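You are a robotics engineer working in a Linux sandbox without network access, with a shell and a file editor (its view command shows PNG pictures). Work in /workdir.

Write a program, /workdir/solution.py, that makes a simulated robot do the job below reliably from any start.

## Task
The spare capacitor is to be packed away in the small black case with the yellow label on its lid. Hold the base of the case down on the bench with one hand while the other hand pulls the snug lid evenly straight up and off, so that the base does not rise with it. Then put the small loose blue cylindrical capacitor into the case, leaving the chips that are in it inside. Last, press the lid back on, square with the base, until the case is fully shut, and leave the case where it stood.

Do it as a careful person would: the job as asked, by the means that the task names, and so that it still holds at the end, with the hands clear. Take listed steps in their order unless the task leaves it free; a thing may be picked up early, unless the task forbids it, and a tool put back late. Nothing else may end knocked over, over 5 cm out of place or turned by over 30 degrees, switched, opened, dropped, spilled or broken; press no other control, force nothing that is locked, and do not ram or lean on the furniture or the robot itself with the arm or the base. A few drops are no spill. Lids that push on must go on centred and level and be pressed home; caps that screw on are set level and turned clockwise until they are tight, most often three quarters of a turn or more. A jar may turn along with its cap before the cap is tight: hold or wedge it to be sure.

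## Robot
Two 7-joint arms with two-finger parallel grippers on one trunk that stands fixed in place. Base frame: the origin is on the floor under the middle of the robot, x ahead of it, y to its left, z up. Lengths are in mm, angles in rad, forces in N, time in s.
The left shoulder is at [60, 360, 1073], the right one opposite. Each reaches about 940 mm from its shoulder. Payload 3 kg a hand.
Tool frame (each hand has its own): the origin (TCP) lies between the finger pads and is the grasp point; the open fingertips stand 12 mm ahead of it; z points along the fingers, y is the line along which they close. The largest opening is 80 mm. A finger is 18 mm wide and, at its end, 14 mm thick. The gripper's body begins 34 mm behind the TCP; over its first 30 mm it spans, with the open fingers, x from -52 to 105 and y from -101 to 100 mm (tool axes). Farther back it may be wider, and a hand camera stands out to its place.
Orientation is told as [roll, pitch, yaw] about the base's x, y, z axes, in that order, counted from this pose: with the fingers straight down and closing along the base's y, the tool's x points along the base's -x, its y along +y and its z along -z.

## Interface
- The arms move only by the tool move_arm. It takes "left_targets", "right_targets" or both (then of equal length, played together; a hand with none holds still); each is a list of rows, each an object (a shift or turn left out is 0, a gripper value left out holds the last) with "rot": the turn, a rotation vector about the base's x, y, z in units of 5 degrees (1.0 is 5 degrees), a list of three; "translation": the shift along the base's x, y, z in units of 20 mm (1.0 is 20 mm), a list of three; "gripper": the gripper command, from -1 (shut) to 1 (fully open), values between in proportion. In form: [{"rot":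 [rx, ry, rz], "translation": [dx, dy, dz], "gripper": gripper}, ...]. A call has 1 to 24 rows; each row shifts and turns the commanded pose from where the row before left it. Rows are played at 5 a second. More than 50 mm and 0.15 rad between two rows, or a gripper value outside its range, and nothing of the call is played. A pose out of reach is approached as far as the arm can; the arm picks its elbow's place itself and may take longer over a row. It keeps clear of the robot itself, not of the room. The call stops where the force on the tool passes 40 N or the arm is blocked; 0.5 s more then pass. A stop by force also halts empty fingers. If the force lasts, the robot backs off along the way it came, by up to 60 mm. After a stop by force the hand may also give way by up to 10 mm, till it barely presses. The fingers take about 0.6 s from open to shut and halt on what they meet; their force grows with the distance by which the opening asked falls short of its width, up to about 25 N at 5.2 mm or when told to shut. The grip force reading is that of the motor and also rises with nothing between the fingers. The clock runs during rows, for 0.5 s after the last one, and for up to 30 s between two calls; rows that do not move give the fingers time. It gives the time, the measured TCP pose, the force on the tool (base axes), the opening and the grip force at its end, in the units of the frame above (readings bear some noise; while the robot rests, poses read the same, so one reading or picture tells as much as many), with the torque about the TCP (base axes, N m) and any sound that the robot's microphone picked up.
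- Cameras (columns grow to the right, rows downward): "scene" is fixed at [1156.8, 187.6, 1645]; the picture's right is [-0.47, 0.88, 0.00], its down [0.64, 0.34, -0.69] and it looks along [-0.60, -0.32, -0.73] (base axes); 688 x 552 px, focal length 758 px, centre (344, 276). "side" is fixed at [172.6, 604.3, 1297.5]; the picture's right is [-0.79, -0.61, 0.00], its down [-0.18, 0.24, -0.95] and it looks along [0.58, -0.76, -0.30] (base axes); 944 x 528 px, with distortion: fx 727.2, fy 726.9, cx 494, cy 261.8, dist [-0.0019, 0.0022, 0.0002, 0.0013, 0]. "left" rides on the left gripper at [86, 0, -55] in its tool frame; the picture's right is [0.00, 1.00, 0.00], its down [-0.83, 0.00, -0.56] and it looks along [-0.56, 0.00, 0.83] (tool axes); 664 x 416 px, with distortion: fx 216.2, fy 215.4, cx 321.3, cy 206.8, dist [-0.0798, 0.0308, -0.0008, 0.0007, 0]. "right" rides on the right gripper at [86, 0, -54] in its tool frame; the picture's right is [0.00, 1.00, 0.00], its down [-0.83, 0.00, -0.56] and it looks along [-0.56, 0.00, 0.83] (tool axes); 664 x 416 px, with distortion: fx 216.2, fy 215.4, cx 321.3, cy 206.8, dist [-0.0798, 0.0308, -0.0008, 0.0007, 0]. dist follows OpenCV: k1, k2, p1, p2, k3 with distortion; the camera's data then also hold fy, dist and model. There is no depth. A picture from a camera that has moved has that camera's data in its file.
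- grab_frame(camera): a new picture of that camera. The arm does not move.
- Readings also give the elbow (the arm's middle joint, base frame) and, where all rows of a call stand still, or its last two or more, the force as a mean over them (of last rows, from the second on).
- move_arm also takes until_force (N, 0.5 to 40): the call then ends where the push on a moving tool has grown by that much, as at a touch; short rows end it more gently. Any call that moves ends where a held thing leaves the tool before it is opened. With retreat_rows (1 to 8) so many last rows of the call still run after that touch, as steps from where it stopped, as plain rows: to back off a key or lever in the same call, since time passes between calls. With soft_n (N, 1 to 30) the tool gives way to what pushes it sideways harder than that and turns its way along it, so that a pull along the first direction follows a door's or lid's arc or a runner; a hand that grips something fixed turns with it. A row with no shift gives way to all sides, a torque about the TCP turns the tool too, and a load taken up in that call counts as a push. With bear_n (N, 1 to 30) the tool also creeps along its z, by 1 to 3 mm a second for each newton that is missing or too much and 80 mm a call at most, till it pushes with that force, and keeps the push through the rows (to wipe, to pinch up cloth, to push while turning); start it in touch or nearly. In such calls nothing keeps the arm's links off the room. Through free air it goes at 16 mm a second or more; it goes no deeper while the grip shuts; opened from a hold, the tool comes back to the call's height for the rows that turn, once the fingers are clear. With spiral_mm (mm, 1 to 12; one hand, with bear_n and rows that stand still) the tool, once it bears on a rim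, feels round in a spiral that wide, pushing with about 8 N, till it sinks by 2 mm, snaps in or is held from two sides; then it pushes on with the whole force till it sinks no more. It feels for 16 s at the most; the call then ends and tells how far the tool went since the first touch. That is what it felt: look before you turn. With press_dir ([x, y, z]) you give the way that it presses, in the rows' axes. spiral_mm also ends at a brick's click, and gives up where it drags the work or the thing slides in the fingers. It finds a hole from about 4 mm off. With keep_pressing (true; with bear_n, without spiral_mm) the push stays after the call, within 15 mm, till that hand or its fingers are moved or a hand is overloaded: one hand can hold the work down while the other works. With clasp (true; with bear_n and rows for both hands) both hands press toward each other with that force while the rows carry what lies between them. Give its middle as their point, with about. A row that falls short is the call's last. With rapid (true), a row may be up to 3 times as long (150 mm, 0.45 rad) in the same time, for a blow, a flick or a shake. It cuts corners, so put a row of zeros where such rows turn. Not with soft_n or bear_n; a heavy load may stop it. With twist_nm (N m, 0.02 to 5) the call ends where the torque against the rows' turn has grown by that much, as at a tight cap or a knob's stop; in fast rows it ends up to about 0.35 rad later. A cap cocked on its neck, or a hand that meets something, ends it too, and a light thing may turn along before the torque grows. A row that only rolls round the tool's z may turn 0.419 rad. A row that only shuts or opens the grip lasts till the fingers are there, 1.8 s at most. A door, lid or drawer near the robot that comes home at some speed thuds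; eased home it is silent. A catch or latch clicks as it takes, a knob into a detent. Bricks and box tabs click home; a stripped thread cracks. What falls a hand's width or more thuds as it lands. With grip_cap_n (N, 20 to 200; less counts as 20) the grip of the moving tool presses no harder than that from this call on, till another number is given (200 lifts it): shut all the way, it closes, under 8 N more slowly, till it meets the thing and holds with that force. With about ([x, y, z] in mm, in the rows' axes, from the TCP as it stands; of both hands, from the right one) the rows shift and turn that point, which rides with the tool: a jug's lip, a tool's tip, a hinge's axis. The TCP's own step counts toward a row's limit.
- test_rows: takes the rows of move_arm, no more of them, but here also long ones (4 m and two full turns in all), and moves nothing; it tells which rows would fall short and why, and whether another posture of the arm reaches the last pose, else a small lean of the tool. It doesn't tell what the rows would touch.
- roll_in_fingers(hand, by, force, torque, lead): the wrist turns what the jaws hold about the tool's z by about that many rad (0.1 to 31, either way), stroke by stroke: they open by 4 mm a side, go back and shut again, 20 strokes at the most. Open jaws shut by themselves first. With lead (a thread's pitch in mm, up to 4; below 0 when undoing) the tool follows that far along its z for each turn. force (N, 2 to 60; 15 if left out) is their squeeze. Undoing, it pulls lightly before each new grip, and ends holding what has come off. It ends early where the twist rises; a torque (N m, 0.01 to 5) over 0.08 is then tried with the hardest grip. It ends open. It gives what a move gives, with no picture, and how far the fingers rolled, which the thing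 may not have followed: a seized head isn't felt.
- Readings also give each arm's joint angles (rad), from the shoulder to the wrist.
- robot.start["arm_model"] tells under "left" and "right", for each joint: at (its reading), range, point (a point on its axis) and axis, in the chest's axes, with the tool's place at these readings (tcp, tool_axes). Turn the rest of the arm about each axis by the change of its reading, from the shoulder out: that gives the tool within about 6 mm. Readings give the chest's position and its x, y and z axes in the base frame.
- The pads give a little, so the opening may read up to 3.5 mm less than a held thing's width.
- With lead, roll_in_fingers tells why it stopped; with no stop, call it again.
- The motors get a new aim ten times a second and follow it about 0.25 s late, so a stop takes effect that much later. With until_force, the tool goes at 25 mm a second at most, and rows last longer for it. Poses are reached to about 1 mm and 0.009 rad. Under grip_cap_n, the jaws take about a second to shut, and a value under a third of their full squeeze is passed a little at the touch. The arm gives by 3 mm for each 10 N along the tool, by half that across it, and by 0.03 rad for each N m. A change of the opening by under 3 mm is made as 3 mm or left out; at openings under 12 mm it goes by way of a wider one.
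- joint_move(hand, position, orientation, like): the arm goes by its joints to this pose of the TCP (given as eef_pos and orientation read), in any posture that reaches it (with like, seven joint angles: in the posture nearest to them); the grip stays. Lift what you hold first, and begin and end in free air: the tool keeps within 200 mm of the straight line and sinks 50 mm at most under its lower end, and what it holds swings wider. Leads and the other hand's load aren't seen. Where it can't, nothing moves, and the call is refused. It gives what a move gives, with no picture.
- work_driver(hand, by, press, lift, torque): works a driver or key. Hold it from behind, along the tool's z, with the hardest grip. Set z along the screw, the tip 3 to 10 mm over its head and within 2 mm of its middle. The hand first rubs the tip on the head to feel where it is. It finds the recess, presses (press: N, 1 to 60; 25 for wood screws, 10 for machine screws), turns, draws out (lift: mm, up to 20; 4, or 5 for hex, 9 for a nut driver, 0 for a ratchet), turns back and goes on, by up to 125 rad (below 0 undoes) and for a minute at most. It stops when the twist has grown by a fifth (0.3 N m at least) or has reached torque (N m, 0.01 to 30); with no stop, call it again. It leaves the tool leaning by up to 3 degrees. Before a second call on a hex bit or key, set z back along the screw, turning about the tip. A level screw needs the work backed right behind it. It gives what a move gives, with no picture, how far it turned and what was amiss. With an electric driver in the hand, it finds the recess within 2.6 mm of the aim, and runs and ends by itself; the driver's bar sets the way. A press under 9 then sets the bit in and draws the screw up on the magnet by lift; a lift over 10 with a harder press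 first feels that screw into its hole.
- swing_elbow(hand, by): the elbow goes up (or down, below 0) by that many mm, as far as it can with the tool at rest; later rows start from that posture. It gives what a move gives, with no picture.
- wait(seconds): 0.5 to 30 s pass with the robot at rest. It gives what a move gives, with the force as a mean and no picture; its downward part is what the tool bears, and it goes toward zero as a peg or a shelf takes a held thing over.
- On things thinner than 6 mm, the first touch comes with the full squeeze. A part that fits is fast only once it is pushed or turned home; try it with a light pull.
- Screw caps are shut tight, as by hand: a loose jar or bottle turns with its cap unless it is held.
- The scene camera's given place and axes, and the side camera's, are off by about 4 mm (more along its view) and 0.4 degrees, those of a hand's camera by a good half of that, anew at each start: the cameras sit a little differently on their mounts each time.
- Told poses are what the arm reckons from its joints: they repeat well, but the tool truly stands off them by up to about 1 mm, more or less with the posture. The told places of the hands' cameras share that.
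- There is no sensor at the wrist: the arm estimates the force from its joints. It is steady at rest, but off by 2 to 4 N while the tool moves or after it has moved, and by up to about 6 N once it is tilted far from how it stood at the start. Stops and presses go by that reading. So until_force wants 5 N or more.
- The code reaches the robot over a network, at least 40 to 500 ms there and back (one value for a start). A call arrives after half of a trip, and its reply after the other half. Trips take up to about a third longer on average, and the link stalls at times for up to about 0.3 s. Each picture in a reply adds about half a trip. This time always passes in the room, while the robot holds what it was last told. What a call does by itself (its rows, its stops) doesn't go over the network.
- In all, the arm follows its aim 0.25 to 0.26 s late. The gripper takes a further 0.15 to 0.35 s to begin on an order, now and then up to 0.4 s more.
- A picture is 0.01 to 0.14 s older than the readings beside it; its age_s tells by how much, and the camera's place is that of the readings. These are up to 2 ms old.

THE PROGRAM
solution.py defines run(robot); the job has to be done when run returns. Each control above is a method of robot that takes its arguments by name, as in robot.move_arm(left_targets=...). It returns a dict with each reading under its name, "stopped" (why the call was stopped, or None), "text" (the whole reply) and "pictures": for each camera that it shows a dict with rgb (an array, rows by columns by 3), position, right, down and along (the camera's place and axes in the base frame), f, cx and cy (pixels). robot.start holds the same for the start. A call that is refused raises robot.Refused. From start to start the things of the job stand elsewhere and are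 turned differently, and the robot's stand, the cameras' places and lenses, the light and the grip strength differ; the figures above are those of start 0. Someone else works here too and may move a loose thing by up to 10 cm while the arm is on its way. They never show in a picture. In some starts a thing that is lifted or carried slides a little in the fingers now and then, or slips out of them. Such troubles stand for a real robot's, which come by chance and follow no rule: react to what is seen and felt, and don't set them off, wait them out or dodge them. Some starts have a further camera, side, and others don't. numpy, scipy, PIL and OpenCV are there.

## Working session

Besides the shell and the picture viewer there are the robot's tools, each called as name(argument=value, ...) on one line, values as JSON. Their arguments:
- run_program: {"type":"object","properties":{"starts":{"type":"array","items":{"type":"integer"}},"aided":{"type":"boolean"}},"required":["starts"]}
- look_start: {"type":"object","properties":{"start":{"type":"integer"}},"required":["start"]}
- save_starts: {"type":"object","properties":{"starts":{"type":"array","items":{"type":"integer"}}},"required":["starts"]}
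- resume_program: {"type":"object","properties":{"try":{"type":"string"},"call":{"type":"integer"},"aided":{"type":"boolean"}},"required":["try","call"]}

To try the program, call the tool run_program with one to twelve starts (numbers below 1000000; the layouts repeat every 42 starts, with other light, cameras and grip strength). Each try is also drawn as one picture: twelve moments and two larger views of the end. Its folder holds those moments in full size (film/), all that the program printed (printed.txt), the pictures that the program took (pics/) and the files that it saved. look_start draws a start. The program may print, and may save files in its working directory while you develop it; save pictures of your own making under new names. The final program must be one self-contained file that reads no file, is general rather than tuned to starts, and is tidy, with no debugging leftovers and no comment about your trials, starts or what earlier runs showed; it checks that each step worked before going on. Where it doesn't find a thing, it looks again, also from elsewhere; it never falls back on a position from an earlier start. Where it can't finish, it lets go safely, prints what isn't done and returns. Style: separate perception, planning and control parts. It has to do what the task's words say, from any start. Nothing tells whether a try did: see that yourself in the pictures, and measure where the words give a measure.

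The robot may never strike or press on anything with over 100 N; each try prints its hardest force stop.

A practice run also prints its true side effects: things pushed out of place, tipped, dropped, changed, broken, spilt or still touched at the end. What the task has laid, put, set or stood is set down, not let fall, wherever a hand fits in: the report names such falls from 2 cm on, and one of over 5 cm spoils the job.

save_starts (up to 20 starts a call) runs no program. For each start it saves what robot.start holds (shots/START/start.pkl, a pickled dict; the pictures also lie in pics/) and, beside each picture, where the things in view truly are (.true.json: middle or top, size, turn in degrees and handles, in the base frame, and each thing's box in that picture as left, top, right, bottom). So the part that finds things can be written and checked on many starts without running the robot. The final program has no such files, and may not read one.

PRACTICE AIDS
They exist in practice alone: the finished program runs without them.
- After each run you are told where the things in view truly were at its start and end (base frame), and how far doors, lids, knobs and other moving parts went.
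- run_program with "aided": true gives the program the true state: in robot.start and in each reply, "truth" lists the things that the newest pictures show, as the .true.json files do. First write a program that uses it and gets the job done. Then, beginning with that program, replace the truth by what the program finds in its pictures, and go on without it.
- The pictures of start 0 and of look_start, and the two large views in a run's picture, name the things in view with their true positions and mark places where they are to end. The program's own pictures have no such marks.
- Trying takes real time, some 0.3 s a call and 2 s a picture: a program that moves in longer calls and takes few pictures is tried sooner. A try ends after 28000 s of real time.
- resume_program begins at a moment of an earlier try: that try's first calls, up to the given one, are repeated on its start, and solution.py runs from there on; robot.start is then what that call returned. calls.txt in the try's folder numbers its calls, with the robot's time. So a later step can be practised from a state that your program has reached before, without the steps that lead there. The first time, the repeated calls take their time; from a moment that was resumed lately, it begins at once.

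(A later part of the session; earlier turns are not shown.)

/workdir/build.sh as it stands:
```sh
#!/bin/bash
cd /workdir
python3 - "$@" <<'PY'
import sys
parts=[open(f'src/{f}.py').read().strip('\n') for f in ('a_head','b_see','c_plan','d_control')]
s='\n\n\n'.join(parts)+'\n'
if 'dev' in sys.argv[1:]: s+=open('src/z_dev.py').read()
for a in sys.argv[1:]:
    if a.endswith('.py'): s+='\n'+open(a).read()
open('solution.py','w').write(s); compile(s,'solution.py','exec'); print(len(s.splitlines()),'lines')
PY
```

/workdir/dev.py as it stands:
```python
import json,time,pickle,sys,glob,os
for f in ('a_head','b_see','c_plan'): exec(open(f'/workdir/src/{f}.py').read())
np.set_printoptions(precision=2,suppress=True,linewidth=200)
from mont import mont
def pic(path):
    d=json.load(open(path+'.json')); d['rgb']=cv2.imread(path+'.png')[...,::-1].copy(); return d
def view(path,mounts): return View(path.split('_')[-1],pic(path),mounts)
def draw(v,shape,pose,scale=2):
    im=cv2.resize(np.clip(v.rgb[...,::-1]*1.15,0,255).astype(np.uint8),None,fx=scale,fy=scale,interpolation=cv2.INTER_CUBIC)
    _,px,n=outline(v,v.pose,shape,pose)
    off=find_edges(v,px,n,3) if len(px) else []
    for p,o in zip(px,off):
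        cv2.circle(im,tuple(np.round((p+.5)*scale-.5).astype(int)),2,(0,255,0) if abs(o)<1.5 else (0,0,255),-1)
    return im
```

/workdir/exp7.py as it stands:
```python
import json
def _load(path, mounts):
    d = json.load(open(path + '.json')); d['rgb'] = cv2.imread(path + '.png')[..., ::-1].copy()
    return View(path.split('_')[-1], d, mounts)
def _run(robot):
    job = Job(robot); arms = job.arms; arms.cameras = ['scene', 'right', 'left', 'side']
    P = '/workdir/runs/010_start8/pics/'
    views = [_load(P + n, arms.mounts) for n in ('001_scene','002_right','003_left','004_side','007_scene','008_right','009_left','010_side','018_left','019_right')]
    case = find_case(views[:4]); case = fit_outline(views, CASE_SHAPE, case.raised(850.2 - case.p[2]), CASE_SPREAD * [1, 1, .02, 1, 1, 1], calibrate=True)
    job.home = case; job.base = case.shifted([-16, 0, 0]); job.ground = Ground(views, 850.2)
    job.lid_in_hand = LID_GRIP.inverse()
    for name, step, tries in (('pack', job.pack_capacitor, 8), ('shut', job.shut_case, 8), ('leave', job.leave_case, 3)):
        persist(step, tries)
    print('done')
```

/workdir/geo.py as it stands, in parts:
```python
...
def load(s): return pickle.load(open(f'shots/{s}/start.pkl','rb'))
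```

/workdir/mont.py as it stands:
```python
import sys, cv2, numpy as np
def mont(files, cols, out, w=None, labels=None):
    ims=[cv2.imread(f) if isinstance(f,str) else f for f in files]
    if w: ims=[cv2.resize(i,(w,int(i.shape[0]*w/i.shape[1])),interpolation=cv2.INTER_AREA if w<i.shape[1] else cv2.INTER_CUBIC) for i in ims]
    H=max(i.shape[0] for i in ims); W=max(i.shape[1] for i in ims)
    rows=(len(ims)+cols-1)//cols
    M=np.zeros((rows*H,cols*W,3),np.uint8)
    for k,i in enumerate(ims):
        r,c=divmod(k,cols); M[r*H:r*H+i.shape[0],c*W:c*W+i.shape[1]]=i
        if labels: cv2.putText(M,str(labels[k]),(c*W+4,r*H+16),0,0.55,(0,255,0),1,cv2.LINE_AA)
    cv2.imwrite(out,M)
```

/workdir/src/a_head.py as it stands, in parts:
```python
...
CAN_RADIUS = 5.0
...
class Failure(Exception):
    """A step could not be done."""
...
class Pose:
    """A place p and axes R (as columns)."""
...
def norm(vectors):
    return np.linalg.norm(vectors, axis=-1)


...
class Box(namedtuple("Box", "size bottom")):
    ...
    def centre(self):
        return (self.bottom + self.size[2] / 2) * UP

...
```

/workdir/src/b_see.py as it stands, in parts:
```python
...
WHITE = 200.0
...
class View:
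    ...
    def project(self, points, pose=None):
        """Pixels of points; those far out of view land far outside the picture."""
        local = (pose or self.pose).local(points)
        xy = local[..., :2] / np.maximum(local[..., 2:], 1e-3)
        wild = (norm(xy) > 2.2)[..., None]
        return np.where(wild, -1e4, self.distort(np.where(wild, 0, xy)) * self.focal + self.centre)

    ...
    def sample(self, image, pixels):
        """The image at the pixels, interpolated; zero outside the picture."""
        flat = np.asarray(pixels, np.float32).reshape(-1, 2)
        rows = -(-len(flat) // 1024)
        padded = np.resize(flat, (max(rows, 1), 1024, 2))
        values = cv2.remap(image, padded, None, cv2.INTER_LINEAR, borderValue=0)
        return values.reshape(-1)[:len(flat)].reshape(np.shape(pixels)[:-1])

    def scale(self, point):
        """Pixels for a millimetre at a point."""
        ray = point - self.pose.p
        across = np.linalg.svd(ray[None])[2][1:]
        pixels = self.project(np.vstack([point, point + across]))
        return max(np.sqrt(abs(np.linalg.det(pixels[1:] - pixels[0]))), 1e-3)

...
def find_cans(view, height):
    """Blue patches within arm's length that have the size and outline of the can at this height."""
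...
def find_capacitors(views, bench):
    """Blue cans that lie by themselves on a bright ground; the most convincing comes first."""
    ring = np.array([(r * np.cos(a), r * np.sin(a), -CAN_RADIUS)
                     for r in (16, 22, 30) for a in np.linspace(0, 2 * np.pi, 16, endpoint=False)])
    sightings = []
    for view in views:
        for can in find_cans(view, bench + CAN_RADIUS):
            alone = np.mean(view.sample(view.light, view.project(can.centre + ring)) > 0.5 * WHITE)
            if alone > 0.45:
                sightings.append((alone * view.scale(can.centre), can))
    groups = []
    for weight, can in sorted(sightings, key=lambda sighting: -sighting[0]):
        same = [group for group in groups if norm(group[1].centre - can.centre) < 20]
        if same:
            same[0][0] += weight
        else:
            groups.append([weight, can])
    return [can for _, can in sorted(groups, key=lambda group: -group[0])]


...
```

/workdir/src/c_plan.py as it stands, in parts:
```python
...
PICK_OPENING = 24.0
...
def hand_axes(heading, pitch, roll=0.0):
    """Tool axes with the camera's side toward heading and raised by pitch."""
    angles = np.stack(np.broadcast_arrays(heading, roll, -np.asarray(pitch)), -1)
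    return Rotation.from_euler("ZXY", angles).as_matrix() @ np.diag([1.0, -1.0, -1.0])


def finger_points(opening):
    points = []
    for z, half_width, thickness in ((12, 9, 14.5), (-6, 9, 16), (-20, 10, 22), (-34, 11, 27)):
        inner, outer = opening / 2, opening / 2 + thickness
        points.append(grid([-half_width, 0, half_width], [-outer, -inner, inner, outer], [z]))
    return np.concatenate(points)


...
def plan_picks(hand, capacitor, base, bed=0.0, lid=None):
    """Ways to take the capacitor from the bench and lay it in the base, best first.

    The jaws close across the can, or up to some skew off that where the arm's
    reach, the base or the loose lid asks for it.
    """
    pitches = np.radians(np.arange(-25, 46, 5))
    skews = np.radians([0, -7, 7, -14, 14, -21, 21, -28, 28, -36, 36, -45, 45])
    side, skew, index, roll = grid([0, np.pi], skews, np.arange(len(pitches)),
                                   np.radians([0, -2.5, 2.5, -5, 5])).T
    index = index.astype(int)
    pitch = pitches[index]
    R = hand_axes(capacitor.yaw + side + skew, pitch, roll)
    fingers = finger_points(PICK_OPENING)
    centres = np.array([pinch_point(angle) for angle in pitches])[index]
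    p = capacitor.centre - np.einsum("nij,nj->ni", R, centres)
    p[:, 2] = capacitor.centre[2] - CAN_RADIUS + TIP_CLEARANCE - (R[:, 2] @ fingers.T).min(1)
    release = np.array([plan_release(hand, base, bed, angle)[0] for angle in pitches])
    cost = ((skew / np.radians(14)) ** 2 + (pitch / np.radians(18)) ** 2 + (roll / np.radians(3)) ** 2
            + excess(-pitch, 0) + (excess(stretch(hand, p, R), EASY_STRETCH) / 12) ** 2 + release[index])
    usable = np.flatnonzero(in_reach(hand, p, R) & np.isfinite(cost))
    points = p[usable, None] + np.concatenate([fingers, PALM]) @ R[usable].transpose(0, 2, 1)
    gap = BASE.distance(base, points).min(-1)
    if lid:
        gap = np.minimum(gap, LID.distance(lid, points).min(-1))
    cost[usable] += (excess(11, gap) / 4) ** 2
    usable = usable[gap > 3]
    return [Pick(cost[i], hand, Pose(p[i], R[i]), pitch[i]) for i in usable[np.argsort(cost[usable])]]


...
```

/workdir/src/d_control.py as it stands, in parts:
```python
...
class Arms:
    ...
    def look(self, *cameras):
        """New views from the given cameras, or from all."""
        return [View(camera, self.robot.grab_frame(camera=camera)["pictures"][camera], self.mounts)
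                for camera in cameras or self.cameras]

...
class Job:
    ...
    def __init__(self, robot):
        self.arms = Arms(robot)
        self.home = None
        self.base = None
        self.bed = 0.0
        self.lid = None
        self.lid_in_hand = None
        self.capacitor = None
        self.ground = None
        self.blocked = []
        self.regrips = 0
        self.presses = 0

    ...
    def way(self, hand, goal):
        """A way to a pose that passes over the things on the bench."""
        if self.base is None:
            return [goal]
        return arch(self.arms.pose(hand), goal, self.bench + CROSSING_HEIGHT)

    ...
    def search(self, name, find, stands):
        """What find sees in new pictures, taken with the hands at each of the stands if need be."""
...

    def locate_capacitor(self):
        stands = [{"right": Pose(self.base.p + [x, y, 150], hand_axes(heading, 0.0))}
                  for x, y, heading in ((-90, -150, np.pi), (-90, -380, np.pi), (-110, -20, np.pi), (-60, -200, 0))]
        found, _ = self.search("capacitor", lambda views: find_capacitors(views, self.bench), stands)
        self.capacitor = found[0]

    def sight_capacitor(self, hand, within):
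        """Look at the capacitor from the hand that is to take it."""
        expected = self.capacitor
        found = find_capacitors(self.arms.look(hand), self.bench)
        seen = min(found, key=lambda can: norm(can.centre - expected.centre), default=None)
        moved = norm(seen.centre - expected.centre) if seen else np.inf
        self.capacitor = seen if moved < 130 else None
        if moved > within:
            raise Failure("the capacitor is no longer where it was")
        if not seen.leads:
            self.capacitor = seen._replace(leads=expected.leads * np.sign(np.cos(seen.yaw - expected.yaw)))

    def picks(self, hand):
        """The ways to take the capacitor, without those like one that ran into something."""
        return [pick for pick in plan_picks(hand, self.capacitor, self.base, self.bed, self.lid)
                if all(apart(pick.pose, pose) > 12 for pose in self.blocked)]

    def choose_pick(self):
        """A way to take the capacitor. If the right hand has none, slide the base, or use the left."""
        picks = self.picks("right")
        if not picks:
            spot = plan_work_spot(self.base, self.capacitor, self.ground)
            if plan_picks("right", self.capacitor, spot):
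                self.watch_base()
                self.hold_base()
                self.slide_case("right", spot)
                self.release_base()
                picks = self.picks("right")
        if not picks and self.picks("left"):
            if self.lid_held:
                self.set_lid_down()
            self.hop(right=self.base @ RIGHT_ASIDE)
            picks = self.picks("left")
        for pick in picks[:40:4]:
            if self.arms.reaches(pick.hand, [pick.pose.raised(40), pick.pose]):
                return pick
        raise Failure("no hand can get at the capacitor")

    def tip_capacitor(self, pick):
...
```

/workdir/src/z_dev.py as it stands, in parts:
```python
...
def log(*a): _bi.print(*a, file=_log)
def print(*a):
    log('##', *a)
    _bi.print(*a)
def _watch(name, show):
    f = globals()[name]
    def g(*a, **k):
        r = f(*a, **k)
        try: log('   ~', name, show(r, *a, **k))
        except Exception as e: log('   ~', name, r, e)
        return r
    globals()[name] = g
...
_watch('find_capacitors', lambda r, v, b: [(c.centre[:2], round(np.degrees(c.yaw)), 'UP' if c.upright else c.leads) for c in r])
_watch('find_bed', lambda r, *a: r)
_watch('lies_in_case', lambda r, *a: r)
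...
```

resume_program(try="010_start8", call=54, aided=true)

```text
start 8: the program ran to its end; ended at 129 s after 26 calls; force stops 0; side effects: none; picture: runs/015_start8/film.png
truly, at the start (base frame, mm): black chip case middle [829.0, 99.0, 870.0], turned 0.0 degrees; spare capacitor middle [786.0, -96.0, 855.0], turned -100.0 degrees
truly, at the end (base frame, mm): black chip case middle [812.0, 99.0, 870.0], turned 0.0 degrees; spare capacitor middle [911.0, 65.0, 865.0], turned -126.0 degrees; chip case lid middle [813.0, 270.0, 856.0], turned 0.0 degrees; spare chip middle [812.0, 78.0, 880.0], turned 5.0 degrees; pliers middle [1013.0, 341.0, 858.0], turned -70.0 degrees; spare chip middle [812.0, 120.0, 880.0], turned -4.0 degrees; new relay middle [1036.0, -153.0, 863.0], turned -96.0 degrees; preheater power key middle [1021.0, 450.0, 876.0], slid to -0.0 (shut 0.0, open 2.0); new relay middle [1056.0, -155.0, 863.0], turned -96.0 degrees; preheater dial middle [1011.0, 494.0, 874.0], turned to 0.0 degrees (shut 0.0, open 240.0); control board middle [1065.0, -131.0, 869.0], turned -96.0 degrees; old relay middle [1044.0, -254.0, 861.0], turned 15.0 degrees; old relay middle [1066.0, -252.0, 861.0], turned -135.0 degrees; cover flap middle [1122.0, -142.0, 880.0], turned to -0.0 degrees (shut 0.0, open 110.0); lacquer brush middle [1098.0, 28.0, 854.0], turned 2.0 degrees; flux brush middle [1098.0, 48.0, 854.0], turned 2.0 degrees
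truly, parts that move: cover flap turns from 0 (shut) to 110 (open) degrees: -0 at the start, -0 to -0 on the way, -0 at the end; preheater dial turns from 0 (shut) to 240 (open) degrees: 0 at the start, 0 to 0 on the way, 0 at the end; preheater power key slides from 0 (shut) to 2 (open) mm: -0 at the start, -0 to -0 on the way, -0 at the end
Trying again: the capacitor has to be taken another way.
Trying again: no hand can get at the capacitor.
Trying again: no hand can get at the capacitor.
Trying again: no hand can get at the capacitor.
Trying again: no hand can get at the capacitor.
Trying again: no hand can get at the capacitor.
Trying again: no hand can get at the capacitor.
CRASH Traceback (most recent call last):
  File "solution.py", line 1510, in run
    _run(_Logged(robot))
    ~~~~^^^^^^^^^^^^^^^^
  File "solution.py", line 1526, in _run
    persist(step, tries)
    ~~~~~~~^^^^^^^^^^^^^
  File "solution.py", line 995, in persist
    return step()
  File "solution.py", line 1357, in pack_capacitor
    self.lay_capacitor(self.take_capacitor())
                       ~~~~~~~~~~~~~~~~~~~^^
  File "solution.py", line 1304, in take_capacitor
    pick = self.choose_pick()
  File "solution.py", line 1289, in choose_pick
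    raise Failure("no hand can get at the capacitor")
<run_path>.Failure: no hand can get at the capacitor
```

```bash
cd /workdir && cat runs/015_start8/log.txt | cut -c1-190 | grep -v "T spare chip" | head -150
```

```text
        T black chip case [812.  99. 870.   0.   0.]
        T spare capacitor [ 911.   65.  865. -126.   90.]
        T chip case lid [814. 274. 877.   0.   0.]
   ~ find_case [830.49  97.9  844.94] rot [ 0.   -0.   -0.01] [1.   1.   0.93 0.92]
  #1 t71 travel<hop | R [811.2, -25.2, 975.4] F[1.0, 1.5, 2.3] o0.0 g28.2
  #2 t73 travel<hop | R [813.2, -26.6, 976.7] F[0.5, 2.0, 3.1] o0.0 g28.0
  #3 t74 travel<watch_base | R [811.3, 13.8, 895.0] F[1.1, 1.3, 3.2] o0.0 g28.2
   ~ find_base [811.91  99.78 850.21] rot [ 0.   -0.   -0.34] [1.   1.   0.49 0.44]
   ~ find_bed 1.0
   ~ lies_in_case False
   ~ find_capacitors [(array([914.78,  66.58]), 22, 1)]
  #12 t81 settle<set_lid_down | L [813.5, 271.1, 871.7] F[1.1, -0.2, 2.1] o57.1 g36.0
        T chip case lid [814. 270. 861.   0.   6.]
  #13 t82 grip<set_lid_down | L [812.7, 270.4, 871.7] F[2.7, 0.2, 1.5] o80.1 g0.1
        T chip case lid [813. 270. 856.   0.   0.]
  #14 t85 travel<withdraw | L [813.5, 330.4, 971.4] F[0.6, -0.2, 2.3] o80.1 g0.1
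  #15 t87 travel<hop | R [810.8, -116.4, 986.0] F[0.7, 2.3, 2.5] o0.0 g28.3
  #16 test every row is in reach
  #17 t92 travel<hop | L [912.3, 65.9, 955.9] F[-0.5, 0.1, 1.2] o80.1 g0.1
  #18 t93 grip<take_capacitor | L [912.3, 65.9, 956.2] F[-0.6, 0.1, 1.6] o23.8 g0.0
   ~ find_capacitors [(array([910.58,  64.89]), 0, 'UP')]
## Trying again: the capacitor has to be taken another way.
  #20 t98 travel<hop | L [813.9, 337.8, 1006.9] F[0.6, -0.1, 3.0] o23.8 g0.0
## Trying again: no hand can get at the capacitor.
  #21 t104 travel<hop | L [813.2, 337.2, 1006.0] F[2.5, 0.1, 2.7] o23.8 g0.1
## Trying again: no hand can get at the capacitor.
  #22 t109 travel<hop | L [813.4, 336.3, 1006.2] F[1.4, 0.6, 2.5] o23.8 g0.0
## Trying again: no hand can get at the capacitor.
  #23 t114 travel<hop | L [813.0, 337.1, 1006.5] F[1.7, 0.4, 1.6] o23.8 g0.0
## Trying again: no hand can get at the capacitor.
  #24 t119 travel<hop | L [813.7, 336.5, 1006.1] F[2.4, -0.1, 1.5] o23.8 g0.1
## Trying again: no hand can get at the capacitor.
  #25 t124 travel<hop | L [813.2, 337.3, 1006.4] F[2.4, 0.0, 1.0] o23.8 g0.1
## Trying again: no hand can get at the capacitor.
  #26 t129 travel<hop | L [813.8, 336.3, 1006.2] F[0.1, -1.1, 1.8] o23.8 g0.0
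## CRASH Traceback (most recent call last):
  File "solution.py", line 1510, in run
    _run(_Logged(robot))
    ~~~~^^^^^^^^^^^^^^^^
  File "solution.py", line 1526, in _run
    persist(step, tries)
    ~~~~~~~^^^^^^^^^^^^^
  File "solution.py", line 995, in persist
    return step()
  File "solution.py", line 1357, in pack_capacitor
    self.lay_capacitor(self.take_capacitor())
                       ~~~~~~~~~~~~~~~~~~~^^
  File "solution.py", line 1304, in take_capacitor
    pick = self.choose_pick()
  File "solution.py", line 1289, in choose_pick
    raise Failure("no hand can get at the capacitor")
<run_path>.Failure: no hand can get at the capacitor
```

```bash
cd /workdir && cat > ed.py <<'EOF'
A,B,C,D=[f'/workdir/src/{f}.py' for f in ('a_head','b_see','c_plan','d_control')]
Z='/workdir/src/z_dev.py'
def sub(path, old, new):
    s=open(path).read(); assert s.count(old)==1, (s.count(old), old)
    open(path,'w').write(s.replace(old,new))
def between(path, start, end, new):
    s=open(path).read(); i=s.index(start); j=s.index(end,i+1)
    open(path,'w').write(s[:i]+new+s[j:])
EOF
python3 - <<'EOF'
from ed import *
sub(C,'''    R = hand_axes(capacitor.yaw + side + skew, pitch, roll)
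    fingers = finger_points(PICK_OPENING)
''','''    heading, skew = (2 * skew, 0.0) if capacitor.upright else (capacitor.yaw + skew, skew)
    R = hand_axes(heading + side, pitch, roll)
    fingers = finger_points(PICK_OPENING)
''')
sub(C,'''    reach, the base or the loose lid asks for it.
''','''    reach, the base or the loose lid asks for it; round an upright can, any way.
''')
EOF
./build.sh dev exp7.py
```

```text
1528 lines
```

resume_program(try="010_start8", call=54, aided=true)

```text
start 8: the program ran to its end; ended at 139 s after 68 calls; force stops 0; side effects: none; picture: runs/016_start8/film.png
truly, at the start (base frame, mm): black chip case middle [829.0, 99.0, 870.0], turned 0.0 degrees; spare capacitor middle [786.0, -96.0, 855.0], turned -100.0 degrees
truly, at the end (base frame, mm): black chip case middle [828.0, 98.0, 870.0], turned 0.0 degrees; chip case lid middle [828.0, 98.0, 896.0], turned 0.0 degrees; new relay middle [1036.0, -153.0, 863.0], turned -96.0 degrees; iron cord middle [1076.0, 146.0, 856.0]; new relay middle [1056.0, -155.0, 863.0], turned -96.0 degrees; pliers middle [1013.0, 341.0, 858.0], turned -70.0 degrees; control board middle [1065.0, -131.0, 869.0], turned -96.0 degrees; lacquer brush middle [1098.0, 28.0, 854.0], turned 2.0 degrees; flux brush middle [1098.0, 48.0, 854.0], turned 2.0 degrees; cover flap middle [1122.0, -142.0, 880.0], turned to -0.0 degrees (shut 0.0, open 110.0); small solder reel middle [1145.0, -15.0, 866.0], turned -90.0 degrees; preheater power key middle [1021.0, 450.0, 876.0], slid to -0.0 (shut 0.0, open 2.0); soldering iron middle [1201.0, 235.0, 891.0], turned -90.0 degrees; silicone work mat middle [1118.0, -212.0, 857.0], turned -90.0 degrees; tip tinner tin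 middle [1180.0, -82.0, 871.0], turned -70.0 degrees; module cover middle [1167.0, -148.0, 880.0], turned -97.0 degrees
truly, parts that move: preheater dial turns from 0 (shut) to 240 (open) degrees: 0 at the start, 0 to 0 on the way, 0 at the end; cover flap turns from 0 (shut) to 110 (open) degrees: -0 at the start, -0 to -0 on the way, -0 at the end; preheater power key slides from 0 (shut) to 2 (open) mm: -0 at the start, -0 to -0 on the way, -0 at the end
done
```

```bash
cd /workdir && cat runs/016_start8/log.txt | cut -c1-190 | grep -v "T spare chip" | sed -n '21,150p'
```

```text
   ~ find_capacitors [(array([782.95, -24.32]), -20, 0)]
  #25 t94 settle<take_capacitor | R [780.6, -24.0, 865.7] F[1.7, 1.6, 2.2] o24.1 g0.1
  #26 t95 grip<take_capacitor | R [780.6, -24.0, 865.7] F[1.6, 1.5, 2.3] o8.7 g21.2
        T spare capacitor [775. -22. 855. -13.  22.]
  #27 t98 travel<lay_capacitor | R [812.3, 99.7, 913.1] F[2.6, 1.0, 2.1] o8.7 g20.9
        T spare capacitor [809. 100. 902.  11.  30.]
  #28 t100 settle<lay_capacitor | R [812.7, 99.3, 900.3] F[2.8, 1.1, 3.0] o8.7 g21.3
        T spare capacitor [810.  99. 889.  12.  31.]
  #29 t101 settle<lay_capacitor | R [812.6, 100.0, 898.5] F[3.2, 0.3, 1.9] o8.7 g21.6
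        T spare capacitor [810. 100. 887.  12.  31.]
  #30 t102 grip<lay_capacitor | R [812.7, 99.9, 898.7] F[3.5, 0.2, 2.0] o16.8 g0.1
        T spare capacitor [811.  98. 883.  -1.  11.]
  #31 t104 travel<lay_capacitor | R [812.5, 100.2, 929.2] F[2.5, 0.9, 1.0] o16.8 g0.1
  #32 t110 travel<hop | R [812.1, 33.3, 970.1] F[1.8, 2.1, 1.9] o16.8 g0.0
  #33 t115 travel<hop | R [812.7, -27.6, 973.6] F[1.0, 2.6, 2.9] o16.8 g0.0
  #34 t116 travel<watch_base | R [810.9, 13.8, 896.7] F[3.0, 0.2, 2.6] o16.8 g0.1
   ~ find_base [811.78  99.75 850.26] rot [ 0.    0.   -0.36] [1.   1.   0.45 0.44]
   ~ find_bed -3.0
   ~ lies_in_case True
  #39 t118 travel<carry_lid | L [812.1, 215.4, 919.2] F[3.6, -1.4, 0.9] o57.1 g35.6
        T chip case lid [813. 214. 909.   0.   0.]
   ~ find_held_lid [812.64 214.89 909.5 ] rot [ 0.18 -0.02 -0.29] change [0.47 1.52 0.28] [1.   0.74 0.7  0.46]
   ~ grip_depth 11.3
  #44 t120 travel<carry_lid | L [812.7, 214.7, 920.4] F[1.5, 0.3, 2.4] o57.1 g35.8
   ~ find_base [811.81  99.72 850.27] rot [ 0.    0.   -0.35] [1.   0.95 0.79 0.46]
  #49 t123 travel<carry_lid | L [810.9, 99.4, 920.4] F[1.3, 0.9, 1.7] o57.1 g36.1
        T chip case lid [811.  98. 910.   0.   0.]
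   ~ find_held_lid [811.39  98.38 910.03] rot [-0.23 -0.11 -0.27] change [-0.18 -0.51 -0.67] [0.84 0.54 0.54 0.45]
   ~ grip_depth 10.8
  #54 t125 settle<press_lid | L [811.6, 101.9, 910.1] F[1.4, 0.3, 1.8] o57.1 g35.8
        T chip case lid [812. 100. 900.   0.   0.]
  #55 t126 settle<press_lid | L [811.3, 100.4, 910.4] F[-0.4, 0.5, 1.8] o57.1 g36.6
        T chip case lid [812.  98. 900.   0.   0.]
  #56 t127 lift<press_lid | L [811.1, 100.3, 908.1] F[0.5, 0.6, 1.7] o57.1 g36.1
        T chip case lid [812.  98. 898.   0.   0.]
  #57 t129 lift<press_lid | L [811.3, 100.3, 907.6] F[-0.3, 0.8, 5.5] o57.1 g36.2
  #58 t130 lift<press_lid | L [811.9, 99.8, 907.2] F[-2.3, 1.0, 10.6] o57.1 g36.3
  #59 t131 lift<press_lid | L [811.8, 100.0, 906.4] F[-2.5, 2.5, 14.3] o57.1 g35.5 TEXT: heard: snap
        T chip case lid [812.  98. 896.   0.   0.]
  #60 t132 lift<press_lid | L [811.5, 100.5, 906.5] F[0.8, 1.2, 2.1] o57.1 g36.1
  #61 t133 travel<leave_case | R [811.1, -26.9, 976.3] F[2.1, 1.7, 2.0] o16.8 g0.1
  #62 t135 settle<slide_case | L [827.8, 99.6, 906.6] F[0.6, 2.2, 0.9] o57.1 g36.0
        T black chip case [828.  98. 870.   0.   0.]
        T spare capacitor [827.  98. 883.  -1.  11.]
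        T chip case lid [828.  98. 896.   0.   0.]
  #63 t136 grip<withdraw | L [827.7, 99.6, 906.6] F[0.5, 2.5, 0.7] o80.1 g0.1
  #64 t139 travel<withdraw | L [827.9, 159.8, 1006.8] F[0.8, 0.0, 1.5] o80.1 g0.0
## done
```

```bash
cd /workdir && cat runs/016_start8/log.txt | cut -c1-190 | grep -v "T spare chip" | sed -n '1,21p'; sed -n 50,60p runs/016_start8/calls.txt
```

```text
        T black chip case [812.  99. 870.   0.   0.]
        T spare capacitor [775. -22. 855. -21.  34.]
        T chip case lid [814. 274. 877.   0.   0.]
   ~ find_case [830.49  97.9  844.94] rot [ 0.   -0.   -0.01] [1.   1.   0.93 0.92]
  #1 t69 travel<hop | R [811.8, -27.2, 976.0] F[0.9, -0.4, 3.1] o0.0 g27.9
  #2 t70 travel<watch_base | R [811.6, 12.8, 896.0] F[0.3, 0.8, 2.5] o0.0 g28.0
   ~ find_base [811.86  99.74 850.19] rot [ 0.    0.   -0.37] [1.   1.   0.46 0.44]
   ~ find_bed 1.0
   ~ lies_in_case False
   ~ find_capacitors []
  #11 t77 travel<hop | R [722.5, -49.8, 999.4] F[1.4, -0.2, 0.0] o0.0 g28.2
   ~ find_capacitors [(array([780.32, -25.09]), 157, 0)]
  #16 test every row is in reach
  #17 t83 travel<hop | R [775.8, -26.7, 967.4] F[2.0, 0.8, 0.1] o0.0 g28.0
  #18 t84 travel<hop | R [778.0, -26.0, 956.0] F[2.6, 0.6, 1.6] o0.0 g28.0
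  #19 t85 grip<take_capacitor | R [778.2, -26.1, 956.2] F[2.7, 0.7, 1.8] o24.1 g0.0
   ~ find_capacitors [(array([782.97, -25.15]), 159, 0)]
  #21 t89 settle<take_capacitor | R [780.9, -24.8, 907.9] F[2.4, 1.3, 1.6] o24.1 g0.1
   ~ find_capacitors [(array([783.4 , -24.42]), 162, 1)]
  #23 t92 settle<take_capacitor | R [780.9, -24.4, 879.6] F[2.3, 3.0, 2.6] o24.1 g0.2
   ~ find_capacitors [(array([782.95, -24.32]), -20, 0)]
50 54.6 s grab_frame
51 56.8 s move_arm
52 58.0 s move_arm
53 59.5 s move_arm
54 62.9 s move_arm
55 68.7 s move_arm
56 70.3 s move_arm
57 70.4 s grab_frame
58 70.5 s grab_frame
59 70.7 s grab_frame
60 70.8 s grab_frame
```

resume_program(try="010_start8", call=57, aided=true)

```text
start 8: the program ran to its end; ended at 198 s after 149 calls; force stops 0; side effects: esd case/cap is still touched; picture: runs/017_start8/film.png
truly, at the start (base frame, mm): black chip case middle [829.0, 99.0, 870.0], turned 0.0 degrees; spare capacitor middle [786.0, -96.0, 855.0], turned -100.0 degrees
truly, at the end (base frame, mm): black chip case middle [812.0, 100.0, 870.0], turned 0.0 degrees; spare capacitor middle [805.0, 38.0, 855.0], turned -54.0 degrees; chip case lid middle [814.0, 274.0, 877.0], turned 0.0 degrees; spare chip middle [812.0, 79.0, 880.0], turned 5.0 degrees; spare chip middle [812.0, 121.0, 880.0], turned -4.0 degrees; pliers middle [1013.0, 341.0, 858.0], turned -70.0 degrees; lacquer brush middle [1098.0, 28.0, 854.0], turned 2.0 degrees; flux brush middle [1098.0, 48.0, 854.0], turned 2.0 degrees; iron cord middle [1076.0, 146.0, 856.0]; preheater dial middle [1011.0, 494.0, 874.0], turned to 0.0 degrees (shut 0.0, open 240.0); control board middle [1065.0, -131.0, 869.0], turned -96.0 degrees; small solder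 reel middle [1145.0, -15.0, 866.0], turned -90.0 degrees; cover flap middle [1122.0, -142.0, 880.0], turned to -0.0 degrees (shut 0.0, open 110.0); soldering iron middle [1201.0, 235.0, 891.0], turned -90.0 degrees; tip tinner tin middle [1180.0, -82.0, 871.0], turned -70.0 degrees; board preheater middle [1100.0, 540.0, 875.0], turned -90.0 degrees
truly, parts that move: preheater dial turns from 0 (shut) to 240 (open) degrees: 0 at the start, 0 to 0 on the way, 0 at the end; cover flap turns from 0 (shut) to 110 (open) degrees: -0 at the start, -0 to -0 on the way, -0 at the end; preheater power key slides from 0 (shut) to 2 (open) mm: -0 at the start, -0 to -0 on the way, -0 at the end
Trying again: the capacitor is no longer where it was.
Trying again: the capacitor is no longer where it was.
Trying again: the capacitor is no longer where it was.
Trying again: the capacitor is no longer where it was.
Trying again: the capacitor is no longer where it was.
Trying again: the capacitor is no longer where it was.
Trying again: the capacitor is no longer where it was.
CRASH Traceback (most recent call last):
  File "solution.py", line 1511, in run
    _run(_Logged(robot))
    ~~~~^^^^^^^^^^^^^^^^
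  File "solution.py", line 1527, in _run
    persist(step, tries)
    ~~~~~~~^^^^^^^^^^^^^
  File "solution.py", line 996, in persist
    return step()
  File "solution.py", line 1358, in pack_capacitor
    self.lay_capacitor(self.take_capacitor())
                       ~~~~~~~~~~~~~~~~~~~^^
  File "solution.py", line 1310, in take_capacitor
    self.sight_capacitor(hand, within)
    ~~~~~~~~~~~~~~~~~~~~^^^^^^^^^^^^^^
  File "solution.py", line 1262, in sight_capacitor
    raise Failure("the capacitor is no longer where it was")
<run_path>.Failure: the capacitor is no longer where it was
```

```bash
cd /workdir && cat runs/017_start8/log.txt | cut -c1-170 | grep -v "T spare chip" | sed -n '1,150p'
```

```text
        T black chip case [812.  99. 870.   0.   0.]
        T spare capacitor [811.  38. 885. -72.  22.]
        T chip case lid [814. 274. 877.   0.   0.]
   ~ find_case [830.49  97.9  844.94] rot [ 0.   -0.   -0.01] [1.   1.   0.93 0.92]
  #1 t78 lift<let_go | R [812.1, 26.8, 871.1] F[0.3, 1.2, 2.5] o8.7 g35.3 STOP: stopped in row 14 (right hand): the force on the tool changed by as much as was asked; the
        T spare capacitor [812.  37. 862. -70.  29.]
  #2 t79 grip<let_go | R [812.0, 26.8, 871.1] F[0.2, 1.2, 2.2] o22.7 g0.1
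        T spare capacitor [805.  38. 855. -54.  34.]
  #3 t81 lift<let_go | R [812.3, 26.9, 964.7] F[0.9, 1.3, 3.3] o22.7 g0.0
  #4 t83 travel<hop | R [811.6, -26.8, 976.0] F[2.5, 2.2, 1.1] o22.7 g0.1
  #5 t85 travel<watch_base | R [812.0, 13.6, 896.3] F[2.3, -0.1, 4.2] o22.7 g0.0
   ~ find_base [811.81 100.62 850.18] rot [ 0.    0.   -0.42] [1.   1.   0.47 0.44]
   ~ find_bed 1.0
   ~ lies_in_case False
   ~ find_capacitors [(array([807.74,  32.  ]), 127, 1)]
  #14 test every row is in reach
  #15 t88 travel<hop | R [807.3, 30.7, 956.8] F[1.9, -0.3, 2.2] o22.7 g0.1
  #16 t89 grip<take_capacitor | R [807.2, 30.6, 956.5] F[1.7, -0.3, 2.2] o22.7 g0.1
   ~ find_capacitors [(array([808.37,  31.53]), 128, 0)]
  #18 t92 settle<take_capacitor | R [807.9, 31.3, 908.3] F[2.4, 2.6, 3.4] o22.7 g0.1
   ~ find_capacitors [(array([808.29,  31.24]), 130, 0)]
  #20 t95 settle<take_capacitor | R [808.2, 30.4, 881.2] F[2.5, 1.7, 2.3] o22.7 g0.1
   ~ find_capacitors []
## Trying again: the capacitor is no longer where it was.
  #22 t98 travel<hop | R [810.5, -24.7, 976.1] F[1.9, 2.9, 2.3] o22.7 g0.0
  #23 t99 travel<watch_base | R [810.9, 14.2, 895.1] F[0.7, 0.4, 2.0] o22.7 g0.0
   ~ find_base [811.9  100.62 850.29] rot [ 0.    0.   -0.38] [1.   1.   0.49 0.44]
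   ~ find_bed 1.0
   ~ lies_in_case False
   ~ find_capacitors [(array([807.94,  32.16]), 127, 1)]
  #32 test every row is in reach
  #33 t103 travel<hop | R [808.0, 30.5, 957.6] F[2.9, 1.5, 2.5] o22.7 g0.1
  #34 t103 grip<take_capacitor | R [807.9, 30.8, 957.4] F[2.9, 1.7, 2.3] o22.7 g0.1
   ~ find_capacitors [(array([808.11,  31.95]), 128, 0)]
  #36 t107 settle<take_capacitor | R [808.1, 31.4, 909.2] F[2.8, 2.3, 1.1] o22.7 g0.0
   ~ find_capacitors [(array([808.57,  31.47]), 130, 0)]
  #38 t110 settle<take_capacitor | R [808.7, 31.0, 880.0] F[1.4, 2.9, 1.5] o22.7 g0.0
  #39 t110 settle<take_capacitor | R [807.8, 30.2, 881.0] F[0.9, 3.7, 1.4] o22.7 g0.1
   ~ find_capacitors []
## Trying again: the capacitor is no longer where it was.
  #41 t113 travel<hop | R [811.6, -24.8, 976.1] F[0.0, 1.1, 3.2] o22.7 g0.1
  #42 t115 travel<watch_base | R [810.4, 14.0, 895.7] F[1.0, 1.1, 2.9] o22.7 g0.2
   ~ find_base [811.92 100.64 850.35] rot [ 0.    0.   -0.38] [1.   1.   0.49 0.44]
   ~ find_bed 1.0
   ~ lies_in_case False
   ~ find_capacitors [(array([808.01,  32.07]), 127, 1)]
  #51 test every row is in reach
  #52 t118 travel<hop | R [807.3, 31.5, 956.8] F[0.5, 0.3, 2.7] o22.7 g0.0
  #53 t119 grip<take_capacitor | R [807.3, 31.8, 957.3] F[0.5, 0.4, 2.8] o22.7 g0.2
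   ~ find_capacitors [(array([807.96,  31.83]), 129, 0)]
  #55 t122 settle<take_capacitor | R [807.9, 31.3, 908.7] F[1.4, 3.0, 3.6] o22.7 g0.2
  #56 t123 settle<take_capacitor | R [807.5, 30.9, 908.7] F[2.0, 1.9, 2.4] o22.7 g0.0
   ~ find_capacitors [(array([808.2 ,  31.54]), 128, 0)]
  #58 t126 settle<take_capacitor | R [808.0, 31.1, 880.7] F[1.7, 1.9, 2.8] o22.7 g0.1
   ~ find_capacitors []
## Trying again: the capacitor is no longer where it was.
  #60 t128 travel<hop | R [810.6, -25.1, 977.0] F[1.5, 1.5, 3.3] o22.7 g0.1
  #61 t130 travel<watch_base | R [811.2, 14.3, 895.0] F[1.1, 2.0, 2.5] o22.7 g0.2
   ~ find_base [811.89 100.65 850.37] rot [-0.    0.   -0.41] [1.   1.   0.47 0.44]
   ~ find_bed 1.0
   ~ lies_in_case False
   ~ find_capacitors [(array([807.71,  32.21]), 127, 1)]
  #70 test every row is in reach
  #71 t133 travel<hop | R [807.6, 31.4, 958.0] F[3.1, 1.2, 0.0] o22.7 g0.1
  #72 t134 grip<take_capacitor | R [807.5, 31.3, 957.6] F[3.2, 1.1, -0.1] o22.7 g0.2
   ~ find_capacitors [(array([808.15,  31.82]), 128, 0)]
  #74 t138 settle<take_capacitor | R [807.5, 30.9, 908.6] F[0.8, 1.8, 0.9] o22.7 g0.0
   ~ find_capacitors [(array([808.52,  31.39]), 128, 0)]
  #76 t140 settle<take_capacitor | R [808.5, 30.7, 880.9] F[0.4, 0.5, 1.8] o22.7 g0.1
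   ~ find_capacitors []
## Trying again: the capacitor is no longer where it was.
  #78 t143 travel<hop | R [810.9, -25.4, 977.0] F[0.9, 1.1, 1.7] o22.7 g0.1
  #79 t144 travel<watch_base | R [810.7, 14.7, 895.9] F[-0.1, 1.7, 2.6] o22.7 g0.2
   ~ find_base [811.87 100.49 850.36] rot [-0.    0.   -0.38] [1.   1.   0.47 0.44]
   ~ find_bed 1.0
   ~ lies_in_case False
   ~ find_capacitors [(array([807.78,  31.76]), 127, 1)]
  #88 test every row is in reach
  #89 t148 travel<hop | R [807.9, 30.8, 957.4] F[0.6, -0.6, 0.9] o22.7 g0.0
  #90 t148 grip<take_capacitor | R [807.8, 31.0, 956.9] F[0.7, -0.5, 1.3] o22.7 g0.1
   ~ find_capacitors [(array([808.31,  32.16]), 125, 0)]
  #92 t152 settle<take_capacitor | R [807.8, 31.2, 908.7] F[0.1, 3.6, 2.7] o22.7 g0.0
   ~ find_capacitors [(array([808.31,  31.65]), 127, 0)]
  #94 t155 settle<take_capacitor | R [807.8, 31.2, 881.1] F[2.0, 0.6, 2.9] o22.7 g0.0
   ~ find_capacitors []
## Trying again: the capacitor is no longer where it was.
  #96 t157 travel<hop | R [811.0, -25.7, 976.7] F[-0.4, 1.3, 2.1] o22.7 g0.1
  #97 t159 travel<watch_base | R [811.3, 14.7, 895.2] F[0.5, 2.5, 4.2] o22.7 g0.0
   ~ find_base [811.96 100.54 850.36] rot [-0.    0.   -0.37] [1.   1.   0.47 0.44]
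   ~ find_bed 1.0
   ~ lies_in_case False
   ~ find_capacitors [(array([807.98,  31.99]), 126, 1)]
  #106 test every row is in reach
  #107 t162 travel<hop | R [807.6, 30.6, 957.9] F[2.8, 1.6, 0.9] o22.7 g0.1
  #108 t163 grip<take_capacitor | R [807.5, 30.8, 958.0] F[2.8, 1.6, 0.8] o22.7 g0.0
   ~ find_capacitors [(array([808.1 ,  32.04]), 126, 0)]
  #110 t166 settle<take_capacitor | R [807.4, 31.4, 908.7] F[2.8, 1.5, 3.9] o22.7 g0.0
   ~ find_capacitors [(array([808.48,  31.18]), 128, 0)]
  #112 t169 settle<take_capacitor | R [808.3, 30.2, 881.4] F[2.3, 0.5, 3.2] o22.7 g0.0
   ~ find_capacitors []
## Trying again: the capacitor is no longer where it was.
  #114 t171 travel<hop | R [810.7, -25.9, 975.8] F[0.8, 3.1, 2.2] o22.7 g0.0
  #115 t173 travel<watch_base | R [811.2, 14.3, 896.3] F[1.6, 0.4, 3.0] o22.7 g0.0
   ~ find_base [811.91 100.57 850.36] rot [-0.    0.   -0.42] [1.   1.   0.45 0.44]
   ~ find_bed 1.0
   ~ lies_in_case False
   ~ find_capacitors [(array([807.95,  32.09]), 127, 1)]
  #124 test every row is in reach
  #125 t176 travel<hop | R [807.7, 31.9, 956.8] F[-0.7, 1.7, 0.4] o22.7 g0.0
  #126 t177 grip<take_capacitor | R [807.6, 32.1, 956.8] F[-0.7, 1.6, 0.6] o22.7 g0.0
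   ~ find_capacitors [(array([808.39,  31.56]), 129, 0)]
  #128 t181 settle<take_capacitor | R [808.8, 30.8, 908.8] F[2.1, 2.6, 2.2] o22.7 g0.1
   ~ find_capacitors [(array([808.4 ,  31.88]), 129, 0)]
  #130 t183 settle<take_capacitor | R [808.1, 31.4, 880.8] F[0.3, 1.6, 1.7] o22.7 g0.2
   ~ find_capacitors []
## Trying again: the capacitor is no longer where it was.
  #132 t186 travel<hop | R [810.9, -26.0, 976.4] F[-0.2, 2.4, 2.6] o22.7 g0.1
  #133 t188 travel<watch_base | R [810.4, 14.9, 896.6] F[-0.2, 0.5, 2.3] o22.7 g0.0
   ~ find_base [811.9  100.54 850.34] rot [-0.    0.   -0.36] [1.   1.   0.46 0.44]
   ~ find_bed 1.0
   ~ lies_in_case False
   ~ find_capacitors [(array([808.12,  31.86]), 127, 1)]
  #142 test every row is in reach
  #143 t191 travel<hop | R [808.3, 30.5, 956.7] F[1.9, 0.1, 2.3] o22.7 g0.1
  #144 t192 grip<take_capacitor | R [808.3, 30.4, 956.8] F[1.9, 0.1, 2.2] o22.7 g0.1
   ~ find_capacitors [(array([808.5 ,  31.81]), 128, 0)]
  #146 t195 settle<take_capacitor | R [808.5, 31.3, 908.6] F[2.0, 1.8, 2.9] o22.7 g0.2
   ~ find_capacitors [(array([808.53,  31.6 ]), 129, 0)]
  #148 t198 settle<take_capacitor | R [808.8, 31.1, 881.1] F[0.7, 1.4, 3.6] o22.7 g0.0
   ~ find_capacitors []
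## CRASH Traceback (most recent call last):
  File "solution.py", line 1511, in run
    _run(_Logged(robot))
    ~~~~^^^^^^^^^^^^^^^^
  File "solution.py", line 1527, in _run
    persist(step, tries)
    ~~~~~~~^^^^^^^^^^^^^
  File "solution.py", line 996, in persist
    return step()
  File "solution.py", line 1358, in pack_capacitor
    self.lay_capacitor(self.take_capacitor())
                       ~~~~~~~~~~~~~~~~~~~^^
  File "solution.py", line 1310, in take_capacitor
    self.sight_capacitor(hand, within)
    ~~~~~~~~~~~~~~~~~~~~^^^^^^^^^^^^^^
  File "solution.py", line 1262, in sight_capacitor
    raise Failure("the capacitor is no longer where it was")
<run_path>.Failure: the capacitor is no longer where it was
```

```bash
cd /workdir && ls runs/017_start8/pics/*right.png | tail -3; cat > t6.py <<'EOF'
from dev import *
f=sorted(glob.glob('runs/017_start8/pics/*right.png'))[-1]
v=view(f[:-4],{}); print(list(find_cans(v,855.3)), find_capacitors([v],850.3))
cv2.imwrite('v/a.png',cv2.imread(f))
EOF
python3 t6.py
```

```text
runs/017_start8/pics/227_right.png
runs/017_start8/pics/229_right.png
runs/017_start8/pics/231_right.png
[Capacitor(centre=array([806.51,  33.18, 855.3 ]), yaw=np.float64(2.204280599412907), leads=0, upright=False)] []
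```

View /workdir/v/a.png

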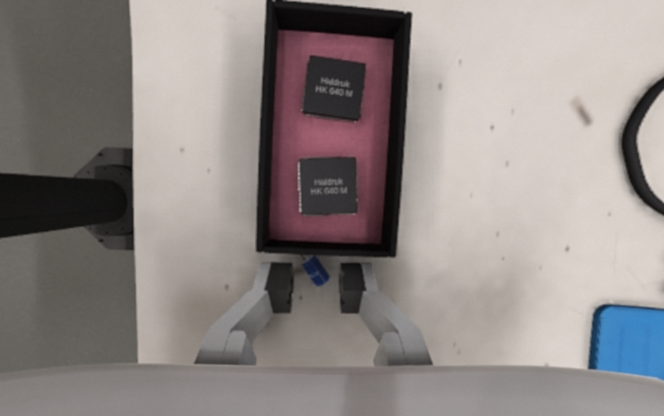

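```bash
cd /workdir && cat > t7.py <<'EOF'
from dev import *
ring = np.array([(r * np.cos(a), r * np.sin(a), -CAN_RADIUS) for r in (16, 22, 30) for a in np.linspace(0, 2 * np.pi, 16, endpoint=False)])
import re
from multiprocessing import Pool
def job(f):
    v=view(f[:-4],{}); out=[]
    for c in find_cans(v,855.):
        alone=np.mean(v.sample(v.light,v.project(c.centre+ring))>0.5*WHITE)
        out.append((f,c.centre,alone,v.scale(c.centre)))
    return out
fs=sorted(glob.glob('shots/*/pics/*.png')+glob.glob('runs/009*/pics/*.png')+glob.glob('runs/010*/pics/*.png'))
with Pool(6) as p: res=sum(p.map(job,fs),[])
def truths(f):
    d=f.split('/pics')[0]
    if d.startswith('shots'):
        T=[t['centre'] for g in glob.glob(d+'/pics/*.true.json') for t in (lambda j: j if isinstance(j,list) else j.get('things',[]))(json.load(open(g))) if t['name']=='spare capacitor']
    else:
        T=[[float(x) for x in m.split()[:3]] for m in re.findall(r'T spare capacitor \[(.*)\]',open(d+'/log.txt').read())]
    return np.array(T).reshape(-1,3)
good=[]
for f,c,a,s in res:
    T=truths(f)
    if len(T) and norm(T[:,:2]-c[:2]).min()<40: good.append(a)
    else: print(f,c,round(a,2),round(s,2))
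print(len(good),np.sort(good)[:20])
EOF
nproc; python3 t7.py | tail -40
```

```text
2
runs/009_start0/pics/008_left.png [ 895.14 -447.39  855.  ] 0.92 0.37
runs/009_start0/pics/072_side.png [776.19   7.33 855.  ] 0.23 0.79
runs/009_start0/pics/077_side.png [776.09   7.38 855.  ] 0.23 0.79
runs/009_start1/pics/008_left.png [ 945.17 -398.02  855.  ] 1.0 0.37
runs/009_start2/pics/008_left.png [ 891.87 -399.21  855.  ] 1.0 0.37
runs/009_start2/pics/069_side.png [769.34  61.53 855.  ] 0.21 0.79
runs/009_start2/pics/073_left.png [ 890.37 -385.27  855.  ] 1.0 0.32
runs/009_start2/pics/074_side.png [769.39  61.46 855.  ] 0.23 0.79
runs/009_start3/pics/065_right.png [858.05  93.35 855.  ] 0.06 1.33
runs/009_start3/pics/077_left.png [ 983.72 -332.64  855.  ] 1.0 0.35
runs/009_start6/pics/077_left.png [ 891.72 -411.38  855.  ] 1.0 0.33
runs/009_start7/pics/005_left.png [ 951.59 -451.51  855.  ] 1.0 0.3
runs/009_start7/pics/008_left.png [ 954.61 -460.3   855.  ] 1.0 0.33
runs/009_start7/pics/072_side.png [733.47  65.3  855.  ] 0.15 0.96
runs/009_start7/pics/077_side.png [733.46  65.3  855.  ] 0.17 0.96
runs/009_start7/pics/098_left.png [ 952.66 -451.37  855.  ] 1.0 0.3
runs/009_start9/pics/005_left.png [ 943.04 -461.59  855.  ] 1.0 0.32
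runs/009_start9/pics/008_left.png [ 938.13 -447.26  855.  ] 1.0 0.37
runs/010_start9/pics/192_left.png [ 939.06 -441.74  855.  ] 1.0 0.31
runs/010_start9/pics/197_left.png [ 938.85 -441.26  855.  ] 1.0 0.37
409 [0.   0.   0.   0.   0.   0.   0.02 0.02 0.1  0.1  0.12 0.12 0.17 0.19 0.19 0.23 0.25 0.25 0.25 0.27]
```

```bash
cd /workdir && python3 - <<'EOF'
from ed import *
sub(B,'''            if alone > 0.45:
''','''            if alone > 0.3 and view.scale(can.centre) > 0.5:
''')
between(D,'    def locate_capacitor','    def picks','''    def locate_capacitor(self):
        """Find the capacitor on the bench, passing over the place where it last turned out not to be."""
        def find(views):
            return [can for can in find_capacitors(views, self.bench)
                    if mistaken is None or norm(can.centre - mistaken) > 15]

        mistaken, self.mistaken = self.mistaken, None
        stands = [{"right": Pose(self.base.p + [x, y, 150], hand_axes(heading, 0.0))}
                  for x, y, heading in ((-90, -150, np.pi), (-90, -380, np.pi), (-110, -20, np.pi), (-60, -200, 0))]
        self.capacitor = self.search("capacitor", find, stands)[0][0]

    def sight_capacitor(self, hand, within):
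        """Look at the capacitor from the hand that is to take it."""
        expected, (view,) = self.capacitor, self.arms.look(hand)
        found = ([can for can in find_cans(view, self.bench + CAN_RADIUS) if norm(can.centre - expected.centre) < 20]
                 or [can for can in find_capacitors([view], self.bench) if norm(can.centre - expected.centre) < 130])
        self.capacitor = seen = found[0] if found else None
        if seen is None:
            self.mistaken = expected.centre
        if seen is None or norm(seen.centre - expected.centre) > within:
            raise Failure("the capacitor is no longer where it was")
        if not seen.leads:
            self.capacitor = seen._replace(leads=expected.leads * np.sign(np.cos(seen.yaw - expected.yaw)))

''')
sub(D,'''        self.ground = None
''','''        self.mistaken = None
        self.ground = None
''')
sub(D,'''                return pick
        raise Failure("no hand can get at the capacitor")''','''                return pick
        self.mistaken, self.capacitor = self.capacitor.centre, None
        raise Failure("no hand can get at the capacitor")''')
sub(Z,"_watch('find_bed'","_watch('fit_can', lambda c, v, *a: (c.centre[:2], round(np.degrees(c.yaw)), 'UP' * c.upright) if c and v.scale(c.centre) > 1.1 else 1/0)\n_watch('find_bed'")
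sub(Z,"except Exception as e: log('   ~', name, r, e)","except Exception as e: name == 'fit_can' or log('   ~', name, r, e)")
EOF
./build.sh dev
```

```text
1522 lines
```

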